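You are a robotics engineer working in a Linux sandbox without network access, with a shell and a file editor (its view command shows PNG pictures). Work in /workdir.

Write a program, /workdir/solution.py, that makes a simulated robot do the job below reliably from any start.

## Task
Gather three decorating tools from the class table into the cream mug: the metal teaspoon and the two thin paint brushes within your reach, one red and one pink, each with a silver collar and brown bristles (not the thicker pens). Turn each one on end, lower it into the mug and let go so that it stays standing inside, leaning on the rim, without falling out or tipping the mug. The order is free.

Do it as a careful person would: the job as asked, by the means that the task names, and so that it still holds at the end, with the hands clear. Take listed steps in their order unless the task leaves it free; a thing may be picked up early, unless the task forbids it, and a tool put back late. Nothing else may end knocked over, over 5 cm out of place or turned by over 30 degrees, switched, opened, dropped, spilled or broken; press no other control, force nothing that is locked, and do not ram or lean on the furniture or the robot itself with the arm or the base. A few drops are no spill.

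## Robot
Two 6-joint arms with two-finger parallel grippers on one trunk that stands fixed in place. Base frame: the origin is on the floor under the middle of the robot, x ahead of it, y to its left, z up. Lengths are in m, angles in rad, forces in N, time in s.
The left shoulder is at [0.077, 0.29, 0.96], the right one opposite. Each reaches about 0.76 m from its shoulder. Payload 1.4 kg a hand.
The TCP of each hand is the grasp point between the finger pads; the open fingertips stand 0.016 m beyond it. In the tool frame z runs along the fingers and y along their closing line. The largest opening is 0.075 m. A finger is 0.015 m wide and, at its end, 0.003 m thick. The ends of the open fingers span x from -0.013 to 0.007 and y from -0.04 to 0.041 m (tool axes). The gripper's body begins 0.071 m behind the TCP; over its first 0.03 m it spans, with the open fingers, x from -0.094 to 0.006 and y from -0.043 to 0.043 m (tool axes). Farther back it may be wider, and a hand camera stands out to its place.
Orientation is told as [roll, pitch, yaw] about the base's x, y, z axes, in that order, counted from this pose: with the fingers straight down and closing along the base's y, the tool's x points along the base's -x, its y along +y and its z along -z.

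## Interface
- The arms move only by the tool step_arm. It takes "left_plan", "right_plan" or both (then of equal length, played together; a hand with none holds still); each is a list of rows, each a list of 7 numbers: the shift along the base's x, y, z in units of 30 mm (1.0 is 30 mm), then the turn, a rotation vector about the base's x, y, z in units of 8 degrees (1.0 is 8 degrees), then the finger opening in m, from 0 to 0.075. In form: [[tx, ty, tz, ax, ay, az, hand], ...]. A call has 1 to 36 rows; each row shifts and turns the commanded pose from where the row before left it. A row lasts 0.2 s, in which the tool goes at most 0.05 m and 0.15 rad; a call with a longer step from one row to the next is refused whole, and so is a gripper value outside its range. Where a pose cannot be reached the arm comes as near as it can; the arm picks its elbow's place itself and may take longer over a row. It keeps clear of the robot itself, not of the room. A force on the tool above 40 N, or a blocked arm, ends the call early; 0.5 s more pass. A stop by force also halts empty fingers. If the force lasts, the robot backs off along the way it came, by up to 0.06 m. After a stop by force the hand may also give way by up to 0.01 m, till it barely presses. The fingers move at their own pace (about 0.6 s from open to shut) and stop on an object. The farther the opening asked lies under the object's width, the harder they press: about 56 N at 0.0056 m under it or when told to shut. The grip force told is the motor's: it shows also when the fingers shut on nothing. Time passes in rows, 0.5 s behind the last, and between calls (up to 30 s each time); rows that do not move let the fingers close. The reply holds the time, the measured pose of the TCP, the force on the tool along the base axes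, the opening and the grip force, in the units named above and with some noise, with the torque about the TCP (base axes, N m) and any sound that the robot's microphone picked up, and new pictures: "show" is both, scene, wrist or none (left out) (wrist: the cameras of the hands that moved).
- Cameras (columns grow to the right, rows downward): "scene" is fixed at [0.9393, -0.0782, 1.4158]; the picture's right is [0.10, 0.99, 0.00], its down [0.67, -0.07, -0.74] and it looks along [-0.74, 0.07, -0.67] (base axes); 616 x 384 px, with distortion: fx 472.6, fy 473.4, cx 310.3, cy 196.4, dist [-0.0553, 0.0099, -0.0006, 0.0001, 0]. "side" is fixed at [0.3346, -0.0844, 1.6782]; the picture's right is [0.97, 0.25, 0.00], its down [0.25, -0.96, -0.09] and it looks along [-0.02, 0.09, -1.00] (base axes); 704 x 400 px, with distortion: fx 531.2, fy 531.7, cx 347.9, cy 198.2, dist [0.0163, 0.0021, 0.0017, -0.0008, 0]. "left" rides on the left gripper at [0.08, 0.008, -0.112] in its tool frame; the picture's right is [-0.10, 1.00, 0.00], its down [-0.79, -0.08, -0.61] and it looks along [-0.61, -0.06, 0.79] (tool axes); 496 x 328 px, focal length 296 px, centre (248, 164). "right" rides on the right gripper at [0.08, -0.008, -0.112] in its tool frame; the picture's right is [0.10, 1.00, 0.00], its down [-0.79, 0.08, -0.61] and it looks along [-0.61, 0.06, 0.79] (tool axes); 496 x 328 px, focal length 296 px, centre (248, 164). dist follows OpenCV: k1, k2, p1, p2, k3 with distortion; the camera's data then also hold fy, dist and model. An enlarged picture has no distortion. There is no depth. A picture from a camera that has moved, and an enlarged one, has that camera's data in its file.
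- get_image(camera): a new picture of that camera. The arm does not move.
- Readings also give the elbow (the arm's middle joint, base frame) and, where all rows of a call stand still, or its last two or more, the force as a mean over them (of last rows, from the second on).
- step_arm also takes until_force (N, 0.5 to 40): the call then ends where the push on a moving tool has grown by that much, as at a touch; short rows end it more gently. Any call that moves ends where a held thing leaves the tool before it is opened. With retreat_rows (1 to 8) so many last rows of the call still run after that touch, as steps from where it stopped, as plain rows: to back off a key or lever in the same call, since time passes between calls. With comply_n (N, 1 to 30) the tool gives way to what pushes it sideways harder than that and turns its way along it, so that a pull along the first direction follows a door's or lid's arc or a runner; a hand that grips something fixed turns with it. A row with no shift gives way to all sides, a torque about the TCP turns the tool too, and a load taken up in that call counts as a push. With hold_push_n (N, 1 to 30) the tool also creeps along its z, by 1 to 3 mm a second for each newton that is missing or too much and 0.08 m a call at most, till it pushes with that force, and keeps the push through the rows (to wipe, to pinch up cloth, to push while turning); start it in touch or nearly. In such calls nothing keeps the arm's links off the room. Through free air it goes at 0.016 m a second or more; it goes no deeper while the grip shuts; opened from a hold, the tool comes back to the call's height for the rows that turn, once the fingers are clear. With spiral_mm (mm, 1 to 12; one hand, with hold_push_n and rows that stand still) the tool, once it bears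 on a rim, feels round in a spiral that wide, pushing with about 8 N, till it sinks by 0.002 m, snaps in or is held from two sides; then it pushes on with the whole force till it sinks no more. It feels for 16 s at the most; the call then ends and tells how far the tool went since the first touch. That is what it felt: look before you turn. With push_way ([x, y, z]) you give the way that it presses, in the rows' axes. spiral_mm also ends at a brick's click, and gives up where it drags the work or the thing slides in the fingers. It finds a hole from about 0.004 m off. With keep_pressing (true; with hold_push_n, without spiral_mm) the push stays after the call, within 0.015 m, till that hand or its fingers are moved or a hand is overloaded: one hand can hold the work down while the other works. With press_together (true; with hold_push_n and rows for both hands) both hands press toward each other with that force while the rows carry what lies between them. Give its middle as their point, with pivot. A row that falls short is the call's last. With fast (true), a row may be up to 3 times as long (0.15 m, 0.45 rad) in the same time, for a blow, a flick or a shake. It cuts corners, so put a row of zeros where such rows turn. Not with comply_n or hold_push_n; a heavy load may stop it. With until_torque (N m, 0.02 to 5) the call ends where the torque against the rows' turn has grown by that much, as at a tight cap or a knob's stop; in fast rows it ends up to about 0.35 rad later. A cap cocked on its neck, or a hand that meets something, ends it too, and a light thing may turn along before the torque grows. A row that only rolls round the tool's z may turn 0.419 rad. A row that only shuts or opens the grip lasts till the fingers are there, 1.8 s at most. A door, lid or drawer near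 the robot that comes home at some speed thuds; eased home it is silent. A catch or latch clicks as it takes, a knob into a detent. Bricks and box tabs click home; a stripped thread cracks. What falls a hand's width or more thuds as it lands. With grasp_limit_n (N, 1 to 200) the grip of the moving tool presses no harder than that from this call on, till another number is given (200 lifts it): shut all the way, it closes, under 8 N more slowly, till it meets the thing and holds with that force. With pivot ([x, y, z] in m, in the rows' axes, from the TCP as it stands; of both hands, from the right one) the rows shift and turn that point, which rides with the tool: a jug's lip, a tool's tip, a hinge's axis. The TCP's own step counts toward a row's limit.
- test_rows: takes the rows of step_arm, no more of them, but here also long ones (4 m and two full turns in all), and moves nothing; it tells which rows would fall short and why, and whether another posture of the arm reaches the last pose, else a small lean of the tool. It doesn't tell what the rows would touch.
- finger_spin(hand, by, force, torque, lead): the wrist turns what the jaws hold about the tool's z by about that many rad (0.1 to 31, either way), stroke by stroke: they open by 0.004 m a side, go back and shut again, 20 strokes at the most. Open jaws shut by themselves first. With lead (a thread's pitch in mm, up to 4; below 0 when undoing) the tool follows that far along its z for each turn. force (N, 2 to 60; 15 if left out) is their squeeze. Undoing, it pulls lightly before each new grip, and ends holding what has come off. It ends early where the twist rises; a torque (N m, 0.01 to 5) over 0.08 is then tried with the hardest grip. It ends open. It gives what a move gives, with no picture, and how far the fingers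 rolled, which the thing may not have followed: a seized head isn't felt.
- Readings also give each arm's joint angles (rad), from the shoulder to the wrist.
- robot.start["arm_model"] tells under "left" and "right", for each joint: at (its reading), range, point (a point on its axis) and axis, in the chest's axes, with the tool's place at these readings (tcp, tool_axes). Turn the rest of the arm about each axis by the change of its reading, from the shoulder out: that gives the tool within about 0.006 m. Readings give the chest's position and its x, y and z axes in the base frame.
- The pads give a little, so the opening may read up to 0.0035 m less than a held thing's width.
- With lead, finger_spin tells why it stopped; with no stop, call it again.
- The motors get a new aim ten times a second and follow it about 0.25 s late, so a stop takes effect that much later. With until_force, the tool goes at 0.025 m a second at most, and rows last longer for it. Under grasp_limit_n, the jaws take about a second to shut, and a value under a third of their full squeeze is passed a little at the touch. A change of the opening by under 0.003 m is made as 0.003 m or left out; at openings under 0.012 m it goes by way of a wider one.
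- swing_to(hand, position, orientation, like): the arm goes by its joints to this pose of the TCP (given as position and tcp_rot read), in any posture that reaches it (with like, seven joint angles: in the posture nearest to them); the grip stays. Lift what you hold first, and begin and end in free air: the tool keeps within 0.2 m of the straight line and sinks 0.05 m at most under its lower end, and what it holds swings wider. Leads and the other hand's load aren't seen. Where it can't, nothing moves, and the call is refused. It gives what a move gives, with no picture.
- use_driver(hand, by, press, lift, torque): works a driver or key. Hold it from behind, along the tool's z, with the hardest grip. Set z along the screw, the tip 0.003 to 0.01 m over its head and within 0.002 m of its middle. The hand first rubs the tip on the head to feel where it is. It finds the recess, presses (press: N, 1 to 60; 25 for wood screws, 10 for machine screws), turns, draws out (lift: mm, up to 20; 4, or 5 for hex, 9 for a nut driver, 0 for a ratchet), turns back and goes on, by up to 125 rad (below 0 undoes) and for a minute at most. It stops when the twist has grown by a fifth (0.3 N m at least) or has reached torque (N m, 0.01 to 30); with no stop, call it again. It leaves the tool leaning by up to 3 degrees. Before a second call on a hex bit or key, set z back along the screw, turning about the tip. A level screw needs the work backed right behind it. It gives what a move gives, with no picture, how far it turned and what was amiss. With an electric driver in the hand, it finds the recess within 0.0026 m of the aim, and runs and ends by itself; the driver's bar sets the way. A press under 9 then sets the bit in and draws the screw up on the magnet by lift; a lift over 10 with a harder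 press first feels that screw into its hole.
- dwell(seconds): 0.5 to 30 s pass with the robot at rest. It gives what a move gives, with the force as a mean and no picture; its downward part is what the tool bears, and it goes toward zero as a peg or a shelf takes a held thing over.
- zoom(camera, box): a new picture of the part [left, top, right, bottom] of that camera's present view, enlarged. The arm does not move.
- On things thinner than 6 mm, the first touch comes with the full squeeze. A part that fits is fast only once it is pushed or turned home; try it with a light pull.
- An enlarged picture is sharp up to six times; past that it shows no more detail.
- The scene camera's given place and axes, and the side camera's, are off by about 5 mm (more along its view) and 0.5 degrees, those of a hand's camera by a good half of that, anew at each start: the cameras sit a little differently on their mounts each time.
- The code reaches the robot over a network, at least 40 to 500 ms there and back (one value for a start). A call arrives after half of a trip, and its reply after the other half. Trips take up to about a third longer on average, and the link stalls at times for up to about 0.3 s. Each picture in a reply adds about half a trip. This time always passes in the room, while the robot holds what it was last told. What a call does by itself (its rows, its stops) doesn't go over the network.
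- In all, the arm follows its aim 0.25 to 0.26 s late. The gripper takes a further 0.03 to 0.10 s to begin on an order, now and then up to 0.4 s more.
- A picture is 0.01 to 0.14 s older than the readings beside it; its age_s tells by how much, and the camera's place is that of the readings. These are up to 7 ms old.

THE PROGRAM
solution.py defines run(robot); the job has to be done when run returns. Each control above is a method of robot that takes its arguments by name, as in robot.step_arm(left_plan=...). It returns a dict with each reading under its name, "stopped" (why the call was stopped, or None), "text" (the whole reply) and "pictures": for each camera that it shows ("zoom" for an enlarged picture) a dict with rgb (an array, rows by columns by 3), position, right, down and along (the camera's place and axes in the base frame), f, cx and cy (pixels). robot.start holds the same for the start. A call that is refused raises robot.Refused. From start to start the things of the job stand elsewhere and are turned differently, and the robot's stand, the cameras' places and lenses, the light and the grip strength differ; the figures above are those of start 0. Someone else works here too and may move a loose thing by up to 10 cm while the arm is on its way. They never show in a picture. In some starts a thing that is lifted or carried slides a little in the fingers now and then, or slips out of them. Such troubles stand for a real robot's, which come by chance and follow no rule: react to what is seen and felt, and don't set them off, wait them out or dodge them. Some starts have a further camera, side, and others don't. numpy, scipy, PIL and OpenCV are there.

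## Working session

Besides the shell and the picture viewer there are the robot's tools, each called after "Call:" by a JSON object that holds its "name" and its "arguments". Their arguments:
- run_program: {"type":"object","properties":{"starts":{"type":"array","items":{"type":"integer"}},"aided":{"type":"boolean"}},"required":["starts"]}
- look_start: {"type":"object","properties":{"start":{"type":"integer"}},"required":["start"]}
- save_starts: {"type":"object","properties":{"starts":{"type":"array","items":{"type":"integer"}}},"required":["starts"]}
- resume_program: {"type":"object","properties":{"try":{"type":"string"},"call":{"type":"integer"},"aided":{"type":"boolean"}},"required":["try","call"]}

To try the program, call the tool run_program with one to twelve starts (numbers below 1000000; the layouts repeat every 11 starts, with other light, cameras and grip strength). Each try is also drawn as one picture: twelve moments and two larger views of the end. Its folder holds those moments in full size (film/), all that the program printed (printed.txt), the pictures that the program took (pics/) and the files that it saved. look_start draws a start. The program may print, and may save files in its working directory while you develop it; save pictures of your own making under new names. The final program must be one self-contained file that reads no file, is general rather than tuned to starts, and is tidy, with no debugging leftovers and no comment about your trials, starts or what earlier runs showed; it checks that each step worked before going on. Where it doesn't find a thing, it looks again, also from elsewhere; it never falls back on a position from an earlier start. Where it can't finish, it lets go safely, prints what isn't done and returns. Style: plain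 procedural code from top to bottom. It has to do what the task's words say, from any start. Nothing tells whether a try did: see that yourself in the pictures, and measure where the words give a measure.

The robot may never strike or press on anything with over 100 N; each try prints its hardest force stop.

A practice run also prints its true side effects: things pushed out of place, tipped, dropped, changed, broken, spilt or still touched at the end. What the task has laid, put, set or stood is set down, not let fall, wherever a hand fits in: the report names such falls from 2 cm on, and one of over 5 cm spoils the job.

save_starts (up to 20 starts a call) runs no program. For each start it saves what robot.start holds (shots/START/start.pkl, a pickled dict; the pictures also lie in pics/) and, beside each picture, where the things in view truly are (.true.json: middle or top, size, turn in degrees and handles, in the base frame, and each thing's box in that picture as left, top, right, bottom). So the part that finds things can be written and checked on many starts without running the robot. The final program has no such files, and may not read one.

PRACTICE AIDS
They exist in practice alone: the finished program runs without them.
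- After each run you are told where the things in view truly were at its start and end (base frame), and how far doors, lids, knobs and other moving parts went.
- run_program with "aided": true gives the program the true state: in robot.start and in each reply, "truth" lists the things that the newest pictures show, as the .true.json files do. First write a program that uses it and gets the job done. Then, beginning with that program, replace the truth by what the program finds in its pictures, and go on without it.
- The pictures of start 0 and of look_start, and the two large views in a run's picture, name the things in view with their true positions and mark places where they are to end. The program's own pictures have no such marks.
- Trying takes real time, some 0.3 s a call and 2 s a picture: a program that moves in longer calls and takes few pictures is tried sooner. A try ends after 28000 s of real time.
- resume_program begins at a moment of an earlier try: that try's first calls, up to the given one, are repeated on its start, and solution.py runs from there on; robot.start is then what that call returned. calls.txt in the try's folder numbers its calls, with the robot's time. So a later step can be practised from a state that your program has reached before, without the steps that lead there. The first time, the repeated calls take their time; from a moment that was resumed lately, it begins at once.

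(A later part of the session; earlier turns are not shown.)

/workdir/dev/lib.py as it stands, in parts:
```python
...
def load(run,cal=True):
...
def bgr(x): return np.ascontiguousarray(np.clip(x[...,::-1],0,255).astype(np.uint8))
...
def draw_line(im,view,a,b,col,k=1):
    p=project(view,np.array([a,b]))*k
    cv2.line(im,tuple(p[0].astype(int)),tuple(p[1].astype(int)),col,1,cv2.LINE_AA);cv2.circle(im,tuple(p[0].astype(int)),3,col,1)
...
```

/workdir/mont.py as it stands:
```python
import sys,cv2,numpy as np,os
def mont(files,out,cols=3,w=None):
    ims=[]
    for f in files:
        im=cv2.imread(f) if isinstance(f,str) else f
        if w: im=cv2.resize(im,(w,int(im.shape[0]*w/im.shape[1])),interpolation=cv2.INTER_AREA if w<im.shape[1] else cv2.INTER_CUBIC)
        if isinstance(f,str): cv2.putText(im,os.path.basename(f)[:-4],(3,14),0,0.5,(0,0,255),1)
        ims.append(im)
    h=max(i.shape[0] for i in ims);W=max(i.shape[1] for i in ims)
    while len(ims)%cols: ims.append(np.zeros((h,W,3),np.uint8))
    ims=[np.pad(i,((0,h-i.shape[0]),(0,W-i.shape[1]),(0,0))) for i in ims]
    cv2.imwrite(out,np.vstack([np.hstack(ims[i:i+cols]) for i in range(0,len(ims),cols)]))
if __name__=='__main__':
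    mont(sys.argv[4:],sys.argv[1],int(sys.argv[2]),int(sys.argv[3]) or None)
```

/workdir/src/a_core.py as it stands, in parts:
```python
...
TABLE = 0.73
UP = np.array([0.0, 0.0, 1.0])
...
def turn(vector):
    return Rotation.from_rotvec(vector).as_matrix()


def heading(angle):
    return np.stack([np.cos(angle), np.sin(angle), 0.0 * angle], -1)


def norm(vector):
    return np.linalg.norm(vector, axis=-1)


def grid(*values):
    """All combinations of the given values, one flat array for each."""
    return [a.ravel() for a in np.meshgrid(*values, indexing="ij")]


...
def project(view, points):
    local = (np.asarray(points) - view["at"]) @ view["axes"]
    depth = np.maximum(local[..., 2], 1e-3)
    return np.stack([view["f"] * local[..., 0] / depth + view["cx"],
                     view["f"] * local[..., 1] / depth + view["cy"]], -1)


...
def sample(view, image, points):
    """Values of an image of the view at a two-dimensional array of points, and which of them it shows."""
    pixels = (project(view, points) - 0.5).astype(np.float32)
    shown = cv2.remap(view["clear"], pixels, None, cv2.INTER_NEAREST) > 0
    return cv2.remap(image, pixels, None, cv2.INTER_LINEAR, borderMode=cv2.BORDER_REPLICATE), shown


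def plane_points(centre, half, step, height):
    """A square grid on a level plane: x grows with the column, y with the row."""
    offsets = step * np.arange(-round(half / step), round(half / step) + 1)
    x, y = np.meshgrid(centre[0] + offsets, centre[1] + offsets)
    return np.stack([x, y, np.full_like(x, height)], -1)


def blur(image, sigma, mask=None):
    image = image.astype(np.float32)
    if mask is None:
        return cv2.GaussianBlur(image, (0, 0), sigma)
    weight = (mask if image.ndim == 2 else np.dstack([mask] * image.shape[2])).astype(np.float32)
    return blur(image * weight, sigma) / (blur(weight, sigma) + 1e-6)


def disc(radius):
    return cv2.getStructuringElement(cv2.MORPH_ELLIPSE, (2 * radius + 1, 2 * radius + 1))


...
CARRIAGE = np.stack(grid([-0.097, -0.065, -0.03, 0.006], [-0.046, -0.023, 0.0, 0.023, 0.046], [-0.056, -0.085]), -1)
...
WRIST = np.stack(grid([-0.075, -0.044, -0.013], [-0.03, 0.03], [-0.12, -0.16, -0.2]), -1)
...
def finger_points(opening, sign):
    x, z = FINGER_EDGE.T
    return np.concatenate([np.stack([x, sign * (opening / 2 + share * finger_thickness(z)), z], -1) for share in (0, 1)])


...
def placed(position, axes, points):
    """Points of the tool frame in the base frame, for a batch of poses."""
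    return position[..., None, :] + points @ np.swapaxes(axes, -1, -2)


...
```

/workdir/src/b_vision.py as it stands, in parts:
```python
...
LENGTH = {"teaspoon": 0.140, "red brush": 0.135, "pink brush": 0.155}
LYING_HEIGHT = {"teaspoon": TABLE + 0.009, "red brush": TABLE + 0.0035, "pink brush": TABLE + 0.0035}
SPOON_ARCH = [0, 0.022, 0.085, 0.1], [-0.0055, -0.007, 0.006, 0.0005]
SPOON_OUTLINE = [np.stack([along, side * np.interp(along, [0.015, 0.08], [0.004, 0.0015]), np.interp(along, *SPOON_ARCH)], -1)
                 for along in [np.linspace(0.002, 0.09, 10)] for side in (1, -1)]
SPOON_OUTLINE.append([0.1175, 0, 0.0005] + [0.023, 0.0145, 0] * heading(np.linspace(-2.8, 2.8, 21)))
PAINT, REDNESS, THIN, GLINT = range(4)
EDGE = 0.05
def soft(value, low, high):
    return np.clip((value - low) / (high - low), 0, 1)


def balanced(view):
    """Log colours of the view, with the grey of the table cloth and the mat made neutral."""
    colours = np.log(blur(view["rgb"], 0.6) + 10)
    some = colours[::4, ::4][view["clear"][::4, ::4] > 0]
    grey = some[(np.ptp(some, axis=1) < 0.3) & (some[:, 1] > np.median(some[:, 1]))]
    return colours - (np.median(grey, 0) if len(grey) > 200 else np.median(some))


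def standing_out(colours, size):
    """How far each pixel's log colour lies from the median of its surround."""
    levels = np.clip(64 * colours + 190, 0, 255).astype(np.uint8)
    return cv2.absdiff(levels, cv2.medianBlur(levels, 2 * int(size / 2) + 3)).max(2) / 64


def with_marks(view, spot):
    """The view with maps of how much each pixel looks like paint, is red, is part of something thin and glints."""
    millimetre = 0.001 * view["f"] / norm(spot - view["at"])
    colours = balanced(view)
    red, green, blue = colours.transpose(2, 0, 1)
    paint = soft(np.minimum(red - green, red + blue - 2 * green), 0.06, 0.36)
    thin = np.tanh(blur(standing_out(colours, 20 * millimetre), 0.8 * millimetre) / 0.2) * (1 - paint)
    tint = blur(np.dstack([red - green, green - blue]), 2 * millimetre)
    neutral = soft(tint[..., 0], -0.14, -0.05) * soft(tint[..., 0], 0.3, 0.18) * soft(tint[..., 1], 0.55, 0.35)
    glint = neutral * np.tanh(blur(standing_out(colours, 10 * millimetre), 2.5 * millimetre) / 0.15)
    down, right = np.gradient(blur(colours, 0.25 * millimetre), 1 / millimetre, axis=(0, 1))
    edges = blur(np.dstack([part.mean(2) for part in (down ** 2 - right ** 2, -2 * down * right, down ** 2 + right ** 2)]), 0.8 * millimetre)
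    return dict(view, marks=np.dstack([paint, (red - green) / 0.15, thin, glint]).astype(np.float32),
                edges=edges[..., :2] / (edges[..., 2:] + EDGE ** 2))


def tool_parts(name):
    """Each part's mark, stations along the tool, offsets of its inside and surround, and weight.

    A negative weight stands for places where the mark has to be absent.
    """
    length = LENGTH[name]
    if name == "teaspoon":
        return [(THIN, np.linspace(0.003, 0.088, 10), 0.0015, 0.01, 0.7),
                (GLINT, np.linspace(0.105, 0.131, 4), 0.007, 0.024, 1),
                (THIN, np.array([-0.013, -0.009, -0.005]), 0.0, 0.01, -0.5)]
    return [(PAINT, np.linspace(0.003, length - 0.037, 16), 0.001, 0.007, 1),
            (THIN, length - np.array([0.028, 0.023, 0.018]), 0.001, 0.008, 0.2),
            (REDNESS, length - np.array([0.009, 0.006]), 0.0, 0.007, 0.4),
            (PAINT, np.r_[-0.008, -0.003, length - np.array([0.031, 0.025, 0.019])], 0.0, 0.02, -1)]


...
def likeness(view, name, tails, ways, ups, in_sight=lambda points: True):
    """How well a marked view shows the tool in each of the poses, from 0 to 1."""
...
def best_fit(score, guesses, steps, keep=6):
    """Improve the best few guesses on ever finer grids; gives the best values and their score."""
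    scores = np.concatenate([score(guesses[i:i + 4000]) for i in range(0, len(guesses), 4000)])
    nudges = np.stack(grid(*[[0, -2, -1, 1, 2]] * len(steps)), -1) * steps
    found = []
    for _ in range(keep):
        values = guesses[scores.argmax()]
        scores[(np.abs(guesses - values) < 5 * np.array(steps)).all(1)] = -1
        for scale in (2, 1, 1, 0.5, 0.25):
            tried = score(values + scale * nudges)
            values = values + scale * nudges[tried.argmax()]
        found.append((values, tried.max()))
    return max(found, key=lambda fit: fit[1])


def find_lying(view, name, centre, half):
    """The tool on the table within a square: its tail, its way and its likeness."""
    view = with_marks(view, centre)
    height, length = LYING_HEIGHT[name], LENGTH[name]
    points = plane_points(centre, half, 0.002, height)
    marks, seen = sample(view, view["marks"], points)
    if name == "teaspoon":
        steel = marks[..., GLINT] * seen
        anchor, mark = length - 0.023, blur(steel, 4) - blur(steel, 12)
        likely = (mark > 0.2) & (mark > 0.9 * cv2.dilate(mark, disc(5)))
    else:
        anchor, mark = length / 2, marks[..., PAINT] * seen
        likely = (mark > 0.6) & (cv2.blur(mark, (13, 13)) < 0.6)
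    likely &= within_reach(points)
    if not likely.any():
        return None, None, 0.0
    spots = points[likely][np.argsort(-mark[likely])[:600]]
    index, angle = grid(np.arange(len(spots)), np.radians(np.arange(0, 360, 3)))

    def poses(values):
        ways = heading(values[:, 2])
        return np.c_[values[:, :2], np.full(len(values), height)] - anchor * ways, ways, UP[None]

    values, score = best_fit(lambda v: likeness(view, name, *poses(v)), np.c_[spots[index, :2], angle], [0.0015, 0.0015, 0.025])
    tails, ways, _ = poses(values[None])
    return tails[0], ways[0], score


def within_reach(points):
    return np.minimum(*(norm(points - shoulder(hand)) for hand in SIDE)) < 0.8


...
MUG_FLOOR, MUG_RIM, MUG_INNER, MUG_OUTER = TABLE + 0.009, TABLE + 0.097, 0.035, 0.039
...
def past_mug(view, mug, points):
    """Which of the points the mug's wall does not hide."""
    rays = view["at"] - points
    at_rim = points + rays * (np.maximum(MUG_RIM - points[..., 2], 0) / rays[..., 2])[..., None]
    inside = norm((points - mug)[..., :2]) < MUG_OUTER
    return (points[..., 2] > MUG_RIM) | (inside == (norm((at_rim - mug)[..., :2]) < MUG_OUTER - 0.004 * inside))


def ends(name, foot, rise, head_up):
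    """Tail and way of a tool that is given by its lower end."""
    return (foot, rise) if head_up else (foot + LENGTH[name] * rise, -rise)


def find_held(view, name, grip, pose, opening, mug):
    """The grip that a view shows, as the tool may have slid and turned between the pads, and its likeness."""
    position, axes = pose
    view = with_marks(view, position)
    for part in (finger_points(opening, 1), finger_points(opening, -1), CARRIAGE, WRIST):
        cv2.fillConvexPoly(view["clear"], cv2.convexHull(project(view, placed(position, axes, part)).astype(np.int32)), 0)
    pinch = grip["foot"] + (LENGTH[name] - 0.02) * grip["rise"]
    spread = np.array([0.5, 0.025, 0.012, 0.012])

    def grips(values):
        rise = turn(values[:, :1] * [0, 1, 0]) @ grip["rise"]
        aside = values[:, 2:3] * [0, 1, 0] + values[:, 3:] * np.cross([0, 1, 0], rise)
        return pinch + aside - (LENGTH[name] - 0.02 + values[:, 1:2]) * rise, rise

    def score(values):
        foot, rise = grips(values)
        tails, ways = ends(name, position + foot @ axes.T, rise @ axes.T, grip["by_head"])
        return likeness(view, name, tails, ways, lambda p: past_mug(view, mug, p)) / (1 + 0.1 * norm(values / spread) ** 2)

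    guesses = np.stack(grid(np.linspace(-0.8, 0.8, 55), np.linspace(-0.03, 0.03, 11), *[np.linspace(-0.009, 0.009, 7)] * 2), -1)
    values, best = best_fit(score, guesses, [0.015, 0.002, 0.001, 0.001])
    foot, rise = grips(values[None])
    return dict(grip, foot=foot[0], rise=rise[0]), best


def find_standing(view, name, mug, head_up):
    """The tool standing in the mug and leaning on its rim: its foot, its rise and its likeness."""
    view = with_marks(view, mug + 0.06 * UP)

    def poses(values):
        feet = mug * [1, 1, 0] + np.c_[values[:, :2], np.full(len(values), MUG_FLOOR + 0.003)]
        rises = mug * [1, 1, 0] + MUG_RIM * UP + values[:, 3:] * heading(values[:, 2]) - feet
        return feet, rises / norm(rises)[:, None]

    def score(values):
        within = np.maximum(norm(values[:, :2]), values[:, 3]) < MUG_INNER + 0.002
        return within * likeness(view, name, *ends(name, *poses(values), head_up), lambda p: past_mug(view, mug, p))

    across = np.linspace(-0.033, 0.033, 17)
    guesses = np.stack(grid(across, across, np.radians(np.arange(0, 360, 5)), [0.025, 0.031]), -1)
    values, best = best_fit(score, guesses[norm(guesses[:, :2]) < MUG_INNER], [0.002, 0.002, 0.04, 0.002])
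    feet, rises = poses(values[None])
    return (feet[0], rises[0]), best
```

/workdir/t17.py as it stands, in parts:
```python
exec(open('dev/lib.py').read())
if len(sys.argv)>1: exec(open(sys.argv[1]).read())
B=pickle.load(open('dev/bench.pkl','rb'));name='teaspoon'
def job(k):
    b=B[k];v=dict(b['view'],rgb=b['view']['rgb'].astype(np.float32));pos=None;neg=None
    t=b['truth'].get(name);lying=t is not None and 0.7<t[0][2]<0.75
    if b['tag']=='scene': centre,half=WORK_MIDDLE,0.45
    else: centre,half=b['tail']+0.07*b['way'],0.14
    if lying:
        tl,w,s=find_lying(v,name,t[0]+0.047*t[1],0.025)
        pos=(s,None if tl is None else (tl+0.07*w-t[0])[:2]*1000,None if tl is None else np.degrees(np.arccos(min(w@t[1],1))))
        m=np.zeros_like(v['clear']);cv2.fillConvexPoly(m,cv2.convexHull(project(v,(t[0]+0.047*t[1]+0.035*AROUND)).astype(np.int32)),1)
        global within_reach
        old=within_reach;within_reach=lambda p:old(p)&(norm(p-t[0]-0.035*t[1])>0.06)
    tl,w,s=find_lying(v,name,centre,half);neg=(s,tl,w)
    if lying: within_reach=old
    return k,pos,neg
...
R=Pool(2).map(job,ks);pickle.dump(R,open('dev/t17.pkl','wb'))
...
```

View /workdir/v/m.png

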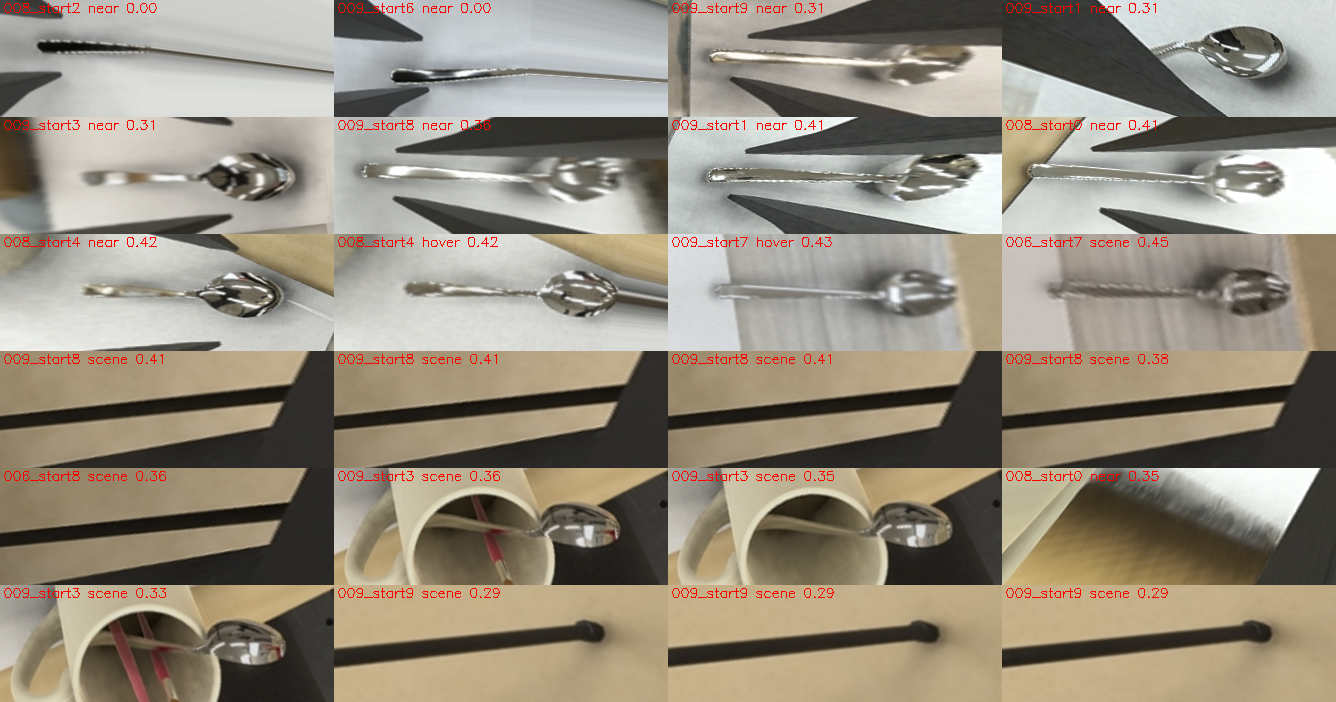

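```bash
cd /workdir && python3 - <<'EOF'
p='src/b_vision.py';s=open(p).read()
s=s.replace('''    glint = neutral * np.tanh(''','''    glint = neutral * soft(blur(green, 2 * millimetre), -1.6, -1.1) * np.tanh(''')
a=s.index('def find_lying');b=s.index('def within_reach')
s=s[:a]+'''def fit_lying(view, name, anchor, guesses):
    """The best pose on the table, from guesses of the angle and of the place of a point at anchor from the tail."""
    def poses(values):
        ways = heading(values[:, 2])
        return np.c_[values[:, :2], np.full(len(values), LYING_HEIGHT[name])] - anchor * ways, ways

    values, score = best_fit(lambda v: likeness(view, name, *poses(v), UP[None]), guesses, [0.0015, 0.0015, 0.02])
    tails, ways = poses(values[None])
    return (tails[0], ways[0]), score


def find_lying(view, name, centre, half):
    """The tool on the table within a square: its pose and its likeness."""
    view = with_marks(view, centre)
    points = plane_points(centre, half, 0.002, LYING_HEIGHT[name])
    marks, seen = sample(view, view["marks"], points)
    if name == "teaspoon":
        anchor, mark = BOWL_MIDDLE, blur(marks[..., GLINT] * seen, 4) - blur(marks[..., GLINT] * seen, 12)
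        likely = (mark > 0.2) & (mark > 0.9 * cv2.dilate(mark, disc(5)))
    else:
        anchor, mark = LENGTH[name] / 2, marks[..., PAINT] * seen
        likely = (mark > 0.6) & (cv2.blur(mark, (13, 13)) < 0.6)
    likely &= within_reach(points)
    if not likely.any():
        return None, 0.0
    spots = points[likely][np.argsort(-mark[likely])[:1200]]
    index, angle = grid(np.arange(len(spots)), np.radians(np.arange(0, 360, 3)))
    return fit_lying(view, name, anchor, np.c_[spots[index, :2], angle])


def refind_lying(view, name, tail, way):
    """The tool close to where it was seen before: its pose and its likeness."""
    along, aside, angle = grid(np.linspace(-0.018, 0.018, 13), np.linspace(-0.012, 0.012, 13), np.linspace(-0.1, 0.1, 7))
    middles = tail + (LENGTH[name] / 2 + along[:, None]) * way + aside[:, None] * np.cross(UP, way)
    guesses = np.c_[middles[:, :2], np.arctan2(way[1], way[0]) + angle]
    return fit_lying(with_marks(view, middles.mean(0)), name, LENGTH[name] / 2, guesses)


'''+s[b:]
s=s.replace("SPOON_ARCH = ","BOWL_MIDDLE = 0.1175\nSPOON_ARCH = ",1).replace("[0.1175, 0, 0.0005]","[BOWL_MIDDLE, 0, 0.0005]")
s=s.replace('''        return likeness(view, name, tails, ways, lambda p: past_mug(view, mug, p)) / (1 + 0.1 * norm(values / spread) ** 2)''','''        ups = np.cross(rise, [0, np.sign(grip["rise"][0]), 0]) @ -axes.T
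        return likeness(view, name, tails, ways, ups, lambda p: past_mug(view, mug, p)) / (1 + 0.1 * norm(values / spread) ** 2)''')
open(p,'w').write(s)
EOF
sed -i 's/tl,w,s=find_lying(v,name,t\[0\]+0.047\*t\[1\],0.025)/(tl,w),s=refind_lying(v,name,t[0]-0.07*t[1],t[1])/; s/tl,w,s=find_lying(v,name,centre,half);neg=(s,tl,w)/f,s=find_lying(v,name,centre,half);neg=(s,*(f or (None,None)))/' t17.py
cat > t20.py <<'EOF'
exec(open('dev/lib.py').read())
B=pickle.load(open('dev/bench.pkl','rb'))
def V(b): return dict(b['view'],rgb=b['view']['rgb'].astype(np.float32))
def job(k):
    b=B[k];v=V(b);name=b['name'];t=b['truth'].get(name)
    if b['tag'] in('hover','near'):
        (tl,w),s=refind_lying(v,name,b['tail'],b['way']);there=t is not None and norm((t[0]-b['tail']-LENGTH[name]/2*b['way'])[:2])<0.025
        n=np.cross(UP,b['way']);d=tl-b['tail']
        off=max(refind_lying(v,name,b['tail']+x*n,b['way'])[1] for x in(-0.045,0.045))
        return k,there,s,d@b['way']*1000,(d+(LENGTH[name]/2)*(w-b['way']))@n*1000,off,None if t is None else (tl+LENGTH[name]/2*w-t[0])@w*1000
    g,s=find_held(v,name,b['grip'],b['pose'],b['opening'],b['mug']);p,R=b['pose']
    mid=lambda g:p+R@(g['foot']+LENGTH[name]/2*g['rise'])
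    return k,s,g,None if t is None else (t[0]-mid(b['grip']))*1000,None if t is None else (t[0]-mid(g))*1000
from multiprocessing import Pool
cv2.setNumThreads(1)
if 'l' in sys.argv[1]:
  for tag in('hover','near'):
    for name in LENGTH:
        r=Pool(2).map(job,[k for k,b in enumerate(B) if b['tag']==tag and b['name']==name])
        print(tag,name,'there',np.sort([x[2] for x in r if x[1]]).round(2)[:8],'gone',np.round([x[2] for x in r if not x[1]],2),'off',np.sort([x[5] for x in r]).round(2)[::-1][:4])
        print('    along',np.round([x[3] for x in r if x[1]]),'lat',np.round([x[4] for x in r if x[1]]),'vs truth',np.round([x[6] for x in r if x[1]]))
if 'h' in sys.argv[1]:
    out=[]
    for name in LENGTH:
      if len(sys.argv)>2 and sys.argv[2] not in name: continue
      for k,s,g,d0,d1 in Pool(2).map(job,[k for k,b in enumerate(B) if b['tag']=='entry' and b['name']==name]):
        b=B[k];v=V(b);p,R=b['pose'];print(b['run'],name,b['grip']['by_head'],round(s,2),'dfoot',np.round((g['foot']-b['grip']['foot'])*1000),'truth-nominal',d0 is not None and d0.round(),'truth-fit',d1 is not None and d1.round())
        im=bgr(v['rgb'])
        for gg,col in((b['grip'],(255,0,0)),(g,(0,255,0))):
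            f=p+R@gg['foot'];draw_line(im,v,f,f+LENGTH[name]*R@gg['rise'],col)
        c=project(v,p+R@(b['grip']['foot']+0.07*b['grip']['rise']));h=v['f']*0.09/norm(p-v['at'])
        im=cv2.warpAffine(im,np.array([[135/h,0,135-c[0]*135/h],[0,135/h,135-c[1]*135/h]]),(270,270),flags=cv2.INTER_AREA);cv2.putText(im,'%s %.2f'%(b['run'],s),(3,12),0,0.45,(0,0,255),1);out.append(im)
    mont(out,'v/m.png',6)
EOF
time python3 t20.py lh tea
```

```text
hover teaspoon there [0.44 0.44 0.45 0.46 0.47 0.52 0.54 0.57] gone [] off [0.16 0.11 0.08 0.08]
    along [  4. -16.  -2.  -5.   1.   5. -14.   6.  -3.  -8.   0.   2.   2.   1.   1.   2.] lat [ 2.  0.  0. -3.  1. -0. -5. -4.  2. -2.  1. -1.  1.  4. -1.  1.] vs truth [ -6. -17. -14.  -5.  -1.   1. -14.   8.  -5. -14.  -1.  -1.  -3.   0.   7.   6.]
hover red brush there [0.69 0.69 0.7  0.73 0.73 0.77 0.78 0.81] gone [] off [0.05 0.03 0.03 0.03]
    along [ 5.  6. -0. -0.  4.  7.  3. -2.  4.  4.  5. -1. -2.] lat [ 2. -1. -0.  3.  2. -2.  1. -1. -3.  2. -4. -1. -2.] vs truth [ 0. 10. -6.  4.  7. 12.  4. -0. -1. -1. 11. 11. -5.]
hover pink brush there [0.66 0.69 0.7  0.7  0.71 0.77 0.81 0.82] gone [] off [0.1  0.1  0.1  0.09]
    along [-1.  7. -2.  2.  1. -1.  1.  4. -2.  1.  5. -2.  1.  6.] lat [ 2.  1.  2.  2.  1. -0. -1.  2.  2.  3.  2.  1.  1.  2.] vs truth [-5. -1. 10.  2. -5.  5.  5.  4.  4.  4.  6. -7. -6.  5.]
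near teaspoon there [0.17 0.19 0.32 0.33 0.35 0.39 0.43 0.46] gone [0.] off [0.3  0.13 0.13 0.12]
    along [  3.  -5.   3.   1.  10. -17.   5. -10. -16.  -6.  -3.   0.  19.   3.   5.] lat [-0.  0.  1. -1. -0.  2. -1.  1. -4. -0.  0. -1.  0. -0. -2.] vs truth [ -3. -24. -14.  -2.   6. -25.   8.  -8. -26.  -2.  -6.  -4.  12.   7.   9.]
near red brush there [0.5  0.56 0.69 0.7  0.72 0.74 0.75 0.77] gone [0.08] off [0.3  0.09 0.08 0.08]
    along [ 3.  2.  7.  1.  3.  7. -3. -2.  8.  5. -2. -5.] lat [-2.  1. -0. -0.  2. -0. -1. -1.  2.  1. -2.  1.] vs truth [  3.  12.   0.   7.  15.  12.  -4.  -3.   7.  16.   9. -11.]
near pink brush there [0.43 0.49 0.5  0.5  0.51 0.69 0.71 0.72] gone [0.15 0.16] off [0.29 0.22 0.21 0.16]
    along [-4.  1. -4.  0.  5.  0.  9. -1.  3. -5.  3.  4.] lat [ 1. -0. -1. -0. -1. -2.  2. -4. -0.  3.  3.  1.] vs truth [ -9.  -3.   6.   1.   0.   5.  13.   3.  10. -11.  -2.   9.]
008_start0 teaspoon False 0.34 dfoot [12.  3. -1.] truth-nominal [14.  1.  2.] truth-fit [12. -6. -9.]
008_start2 teaspoon False 0.17 dfoot [-13.  -4.   0.] truth-nominal [ -7. -14. -11.] truth-fit [-14. -10. -23.]
008_start4 teaspoon True 0.17 dfoot [-18.   5.   2.] truth-nominal [-1. -3. -2.] truth-fit [ 8. -2. 14.]
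009_start1 teaspoon True 0.43 dfoot [  4.  -4. -10.] truth-nominal [ 2.  1. -2.] truth-fit [ -0.   4. -10.]
009_start10 teaspoon False 0.14 dfoot [ 7. -6.  4.] truth-nominal [-0. -1. -2.] truth-fit [ 6. -6. -6.]
009_start3 teaspoon True 0.19 dfoot [-7.  0.  2.] truth-nominal [-0.  2. -6.] truth-fit [-1.  2.  1.]
009_start5 teaspoon True 0.14 dfoot [-6. -0. -8.] truth-nominal [ -5. -13.  -7.] truth-fit [-6. -9. -6.]
009_start6 teaspoon True 0.23 dfoot [ 8. -4.  9.] truth-nominal [ 5. 15.  4.] truth-fit [10.  6.  3.]
009_start7 teaspoon False 0.09 dfoot [20. -2. 25.] truth-nominal [-1. -9. -3.] truth-fit [-14.  -2.  -7.]
009_start8 teaspoon False 0.15 dfoot [-3.  2. -0.] truth-nominal [ 9.  2. -6.] truth-fit [ 7.  3. -3.]
009_start9 teaspoon False 0.29 dfoot [13. -1. 32.] truth-nominal [-2. 14. -2.] truth-fit [-1. -3.  3.]
real	0m26.507s
user	0m45.835s
sys	0m2.649s
```

View /workdir/v/m.png

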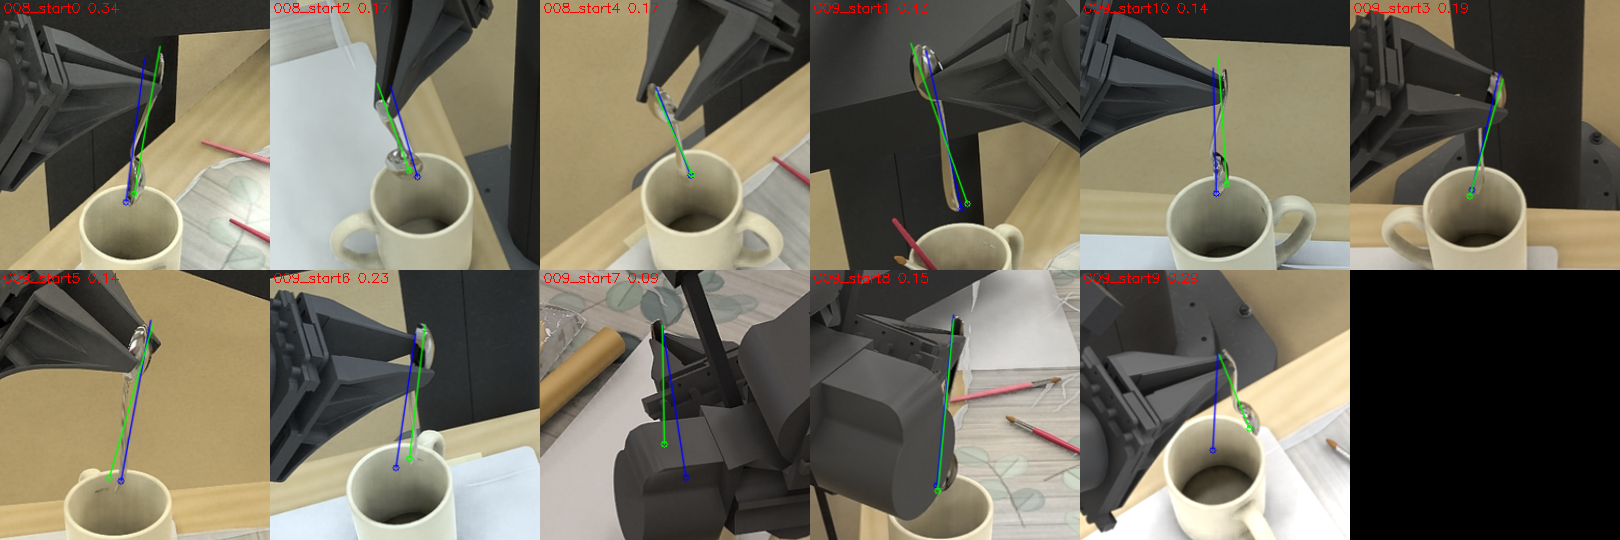

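```bash
cd /workdir && python3 - <<'EOF'
p='src/b_vision.py';s=open(p).read()
a=s.index('def with_marks');b=s.index('def tool_parts')
s=s[:a]+'''def with_marks(view, spot, before=None):
    """The view with maps of its edges and of how much each pixel looks like paint, is red, is thin and glints.

    With an earlier view from the same place, the things that have not changed are left out.
    """
    millimetre = 0.001 * view["f"] / norm(spot - view["at"])
    colours = balanced(view)
    red, green, blue = colours.transpose(2, 0, 1)
    paint = soft(np.minimum(red - green, red + blue - 2 * green), 0.06, 0.36)
    tint = blur(np.dstack([red - green, green - blue]), 2 * millimetre)
    steel = (soft(tint[..., 0], -0.14, -0.05) * soft(tint[..., 0], 0.3, 0.18) * soft(tint[..., 1], 0.55, 0.35)
             * soft(blur(green, 2 * millimetre), -1.6, -1.1))
    if before is not None:
        scale = view["f"] / before["f"]
        shift = [view[key] - scale * before[key] + (scale - 1) / 2 for key in ("cx", "cy")]
        change = colours - cv2.warpAffine(balanced(before), np.c_[scale * np.eye(2), shift], green.shape[::-1])
        colours, steel = change - np.median(change, (0, 1)), 1
        paint = paint * soft(np.abs(colours).max(2), 0.1, 0.25)
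    thin = np.tanh(blur(standing_out(colours, 20 * millimetre), 0.8 * millimetre) / 0.2) * (1 - paint)
    glint = steel * np.tanh(blur(standing_out(colours, 10 * millimetre), 2.5 * millimetre) / 0.15)
    down, right = np.gradient(blur(colours, 0.25 * millimetre), 1 / millimetre, axis=(0, 1))
    edges = blur(np.dstack([part.mean(2) for part in (down ** 2 - right ** 2, -2 * down * right, down ** 2 + right ** 2)]),
                 0.8 * millimetre)
    return dict(view, marks=np.dstack([paint, (red - green) / 0.15, thin, glint]).astype(np.float32),
                edges=edges[..., :2] / (edges[..., 2:] + EDGE ** 2))


'''+s[b:]
a=s.index('def find_held')
s=s[:a]+'''def find_held(view, before, name, grip, pose, opening, mug):
    """The grip that a view shows, as the tool may have slid and turned between the pads, and its likeness."""
    position, axes = pose
    view = with_marks(view, position, before)
    pinch = grip["foot"] + (LENGTH[name] - 0.02) * grip["rise"]
    spread = np.array([0.6, 0.025, 0.02, 0.02])
    hidden = np.zeros_like(view["clear"])
    for part in (finger_points(opening, 1), finger_points(opening, -1), CARRIAGE, WRIST):
        if norm(placed(position, axes, part).mean(0) - view["at"]) < norm(position - view["at"]) + 0.01:
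            cv2.fillConvexPoly(hidden, cv2.convexHull(project(view, placed(position, axes, part)).astype(np.int32)), 1)
    view["clear"] = view["clear"] * (1 - hidden)

    def grips(values):
        rise = turn(values[:, :1] * [0, 1, 0]) @ grip["rise"]
        up = np.cross([0, np.sign(grip["rise"][0]), 0], rise)
        return pinch + values[:, 2:3] * [0, 1, 0] + values[:, 3:] * up - (LENGTH[name] - 0.02 + values[:, 1:2]) * rise, rise, up

    def score(values):
        foot, rise, up = (vector @ axes.T for vector in grips(values))
        found = likeness(view, name, *ends(name, position + foot, rise, grip["by_head"]), up, lambda p: past_mug(view, mug, p))
        return found / (1 + norm(values / spread) ** 2)

    guesses = np.stack(grid(np.linspace(-0.8, 0.8, 55), np.linspace(-0.03, 0.03, 11), *[np.linspace(-0.009, 0.009, 7)] * 2), -1)
    values, best = best_fit(score, guesses, [0.015, 0.002, 0.001, 0.001])
    foot, rise, _ = grips(values[None])
    return dict(grip, foot=foot[0], rise=rise[0]), best * (1 + norm(values / spread) ** 2)


def find_standing(views, mugs, name, head_up):
    """The tool standing in the mug and leaning on its rim, from views with the mug's place in each.

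    Gives its foot, counted from the mug's place, with its rise, and its likeness.
    """
    views = [with_marks(view, mug + 0.06 * UP) for view, mug in zip(views, mugs)]

    def poses(values):
        feet = np.c_[values[:, :2], np.full(len(values), MUG_FLOOR + 0.002 - TABLE)]
        rises = (MUG_RIM - TABLE) * UP + values[:, 3:4] * heading(values[:, 2]) - feet
        return feet, rises / norm(rises)[:, None]

    def score(values):
        feet, rises = poses(values)
        ups = np.cross(rises, heading(values[:, 2] + np.pi / 2 * values[:, 4]))
        ups /= norm(ups)[:, None]
        found = [likeness(view, name, *ends(name, mug + feet, rises, head_up), ups, lambda p: past_mug(view, mug, p))
                 * soft(norm(np.cross(rises, view["at"] - mug - feet)) / norm(view["at"] - mug), 0.03, 0.15)
                 for view, mug in zip(views, mugs)]
        return np.mean(found, 0) * (norm(values[:, :2]) < MUG_INNER) * (np.abs(values[:, 3] - 0.03) < 0.01)

    across = np.linspace(-0.03, 0.03, 11)
    guesses = np.stack(grid(across, across, np.radians(np.arange(0, 360, 5)), [0.03], range(4 if name == "teaspoon" else 1)), -1)
    values, best = best_fit(score, guesses[norm(guesses[:, :2]) < MUG_INNER], [0.002, 0.002, 0.04, 0.002])
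    feet, rises = poses(values[None])
    return (feet[0], rises[0]), best
'''
s=s.replace('''    nudges = np.stack(grid(*[[0, -2, -1, 1, 2]] * len(steps)), -1) * steps
''','''    nudges = np.stack(grid(*[step * np.array([0, -2, -1, 1, 2]) if step else [0] for step in steps]), -1)
''').replace("< 5 * np.array(steps)).all(1)","<= 5 * np.array(steps)).all(1)").replace("[0.002, 0.002, 0.04, 0.002])","[0.002, 0.002, 0.04, 0.002, 0])")
open(p,'w').write(s)
s=open('t20.py').read()
s=s.replace("g,s=find_held(v,name,","before=V([x for x in B[:k] if x['tag']=='scene'][-1]);g,s=find_held(v,before,name,")
open('t20.py','w').write(s)
EOF
time python3 t20.py h
```

```text
008_start0 teaspoon False 0.28 dfoot [ 6. -2.  5.] truth-nominal [14.  1.  2.] truth-fit [17. -5. -2.]
008_start2 teaspoon False 0.16 dfoot [-3. -6.  3.] truth-nominal [ -7. -14. -11.] truth-fit [ -7.  -8. -13.]
008_start4 teaspoon True 0.07 dfoot [-10.   3. -24.] truth-nominal [-1. -3. -2.] truth-fit [ 7. -4. -1.]
009_start1 teaspoon True 0.44 dfoot [ 2.  1. -8.] truth-nominal [ 2.  1. -2.] truth-fit [ 4.  2. -7.]
009_start10 teaspoon False 0.12 dfoot [ 4.  4. 10.] truth-nominal [-0. -1. -2.] truth-fit [-4. -6. -1.]
009_start3 teaspoon True 0.19 dfoot [-4.  1. -1.] truth-nominal [-0.  2. -6.] truth-fit [-2.  3. -2.]
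009_start5 teaspoon True 0.24 dfoot [-6.  4. -1.] truth-nominal [ -5. -13.  -7.] truth-fit [-10.  -9.  -3.]
009_start6 teaspoon True 0.22 dfoot [ 6. -2.  4.] truth-nominal [ 5. 15.  4.] truth-fit [7. 8. 2.]
009_start7 teaspoon False 0.1 dfoot [ 7. -1.  8.] truth-nominal [-1. -9. -3.] truth-fit [-6. -6. -6.]
009_start8 teaspoon False 0.16 dfoot [-2.  1.  1.] truth-nominal [ 9.  2. -6.] truth-fit [ 7.  2. -3.]
009_start9 teaspoon False 0.29 dfoot [16.  1. 29.] truth-nominal [-2. 14. -2.] truth-fit [-3. -2. -1.]
008_start0 red brush False 0.74 dfoot [ 4. -1.  1.] truth-nominal [12.  2.  9.] truth-fit [13. -2.  6.]
008_start1 red brush False 0.9 dfoot [ 9.  1. -2.] truth-nominal [ 2. -2.  4.] truth-fit [ 5.  3. -4.]
008_start2 red brush True 0.79 dfoot [ 1. -2.  4.] truth-nominal [-6. -9.  1.] truth-fit [-7. -6.  2.]
008_start4 red brush True 0.6 dfoot [0. 5. 4.] truth-nominal [-3. -5. -8.] truth-fit [-9. -7. -6.]
009_start1 red brush False 0.88 dfoot [ 4. -0. -2.] truth-nominal [6. 3. 2.] truth-fit [ 7.  5. -1.]
009_start10 red brush False 0.8 dfoot [ 2. -1.  4.] truth-nominal [1. 1. 7.] truth-fit [ 2. -2.  7.]
009_start3 red brush True 0.88 dfoot [-1.  2.  5.] truth-nominal [ 2.  2. -2.] truth-fit [-1.  2.  1.]
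009_start5 red brush False 0.82 dfoot [ 3. -3. -3.] truth-nominal [ -2. -10.   4.] truth-fit [-5. -9.  0.]
009_start6 red brush False 0.75 dfoot [ 3. -0.  4.] truth-nominal [ 6. 13.  7.] truth-fit [ 6. 10.  7.]
009_start7 red brush False 0.98 dfoot [ 3.  3. -2.] truth-nominal [-5.  4. 12.] truth-fit [-9.  5.  8.]
009_start8 red brush False 0.73 dfoot [7. 2. 3.] truth-nominal [  9.   3. -11.] truth-fit [ 6.  4. -4.]
009_start9 red brush True 0.92 dfoot [ 0. -3.  2.] truth-nominal [ 1. -3.  3.] truth-fit [-2. -5.  4.]
008_start0 pink brush True 0.86 dfoot [-1.  1.  7.] truth-nominal [12. -3. -6.] truth-fit [ 8. -4. -2.]
008_start1 pink brush True 0.94 dfoot [4. 1. 2.] truth-nominal [  3.   2. -10.] truth-fit [ 2.  4. -5.]
008_start2 pink brush True 0.74 dfoot [-0. -3. -2.] truth-nominal [-5. -8. -4.] truth-fit [-8. -7. -4.]
008_start4 pink brush True 0.47 dfoot [ 4.  2. -4.] truth-nominal [ -5.  -2. -11.] truth-fit [-7. -6. -8.]
009_start1 pink brush True 0.62 dfoot [4. 3. 1.] truth-nominal [ 6.  5. -8.] truth-fit [ 3.  6. -3.]
009_start10 pink brush False 0.77 dfoot [ 6.  2. -8.] truth-nominal [-1. -2. -9.] truth-fit [-5. -6. -4.]
009_start3 pink brush False 0.88 dfoot [ 2. -1.  6.] truth-nominal [2. 3. 1.] truth-fit [-0.  0.  2.]
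009_start5 pink brush True 0.66 dfoot [ 5. -2. -1.] truth-nominal [ -5. -14.   0.] truth-fit [ -7. -12.  -5.]
009_start6 pink brush False 0.79 dfoot [ 4. -1.  1.] truth-nominal [ 8. 10. 11.] truth-fit [8. 8. 7.]
009_start7 pink brush True 0.78 dfoot [-2. -2.  5.] truth-nominal [-4.  0. -4.] truth-fit [-5. -3.  1.]
009_start8 pink brush True 0.57 dfoot [5. 1. 7.] truth-nominal [  9.   1. -11.] truth-fit [ 5.  3. -4.]
009_start9 pink brush False 0.95 dfoot [ 4. -2.  4.] truth-nominal [-0. -1.  3.] truth-fit [-3. -6.  2.]
real	0m15.193s
user	0m26.845s
sys	0m1.260s
```

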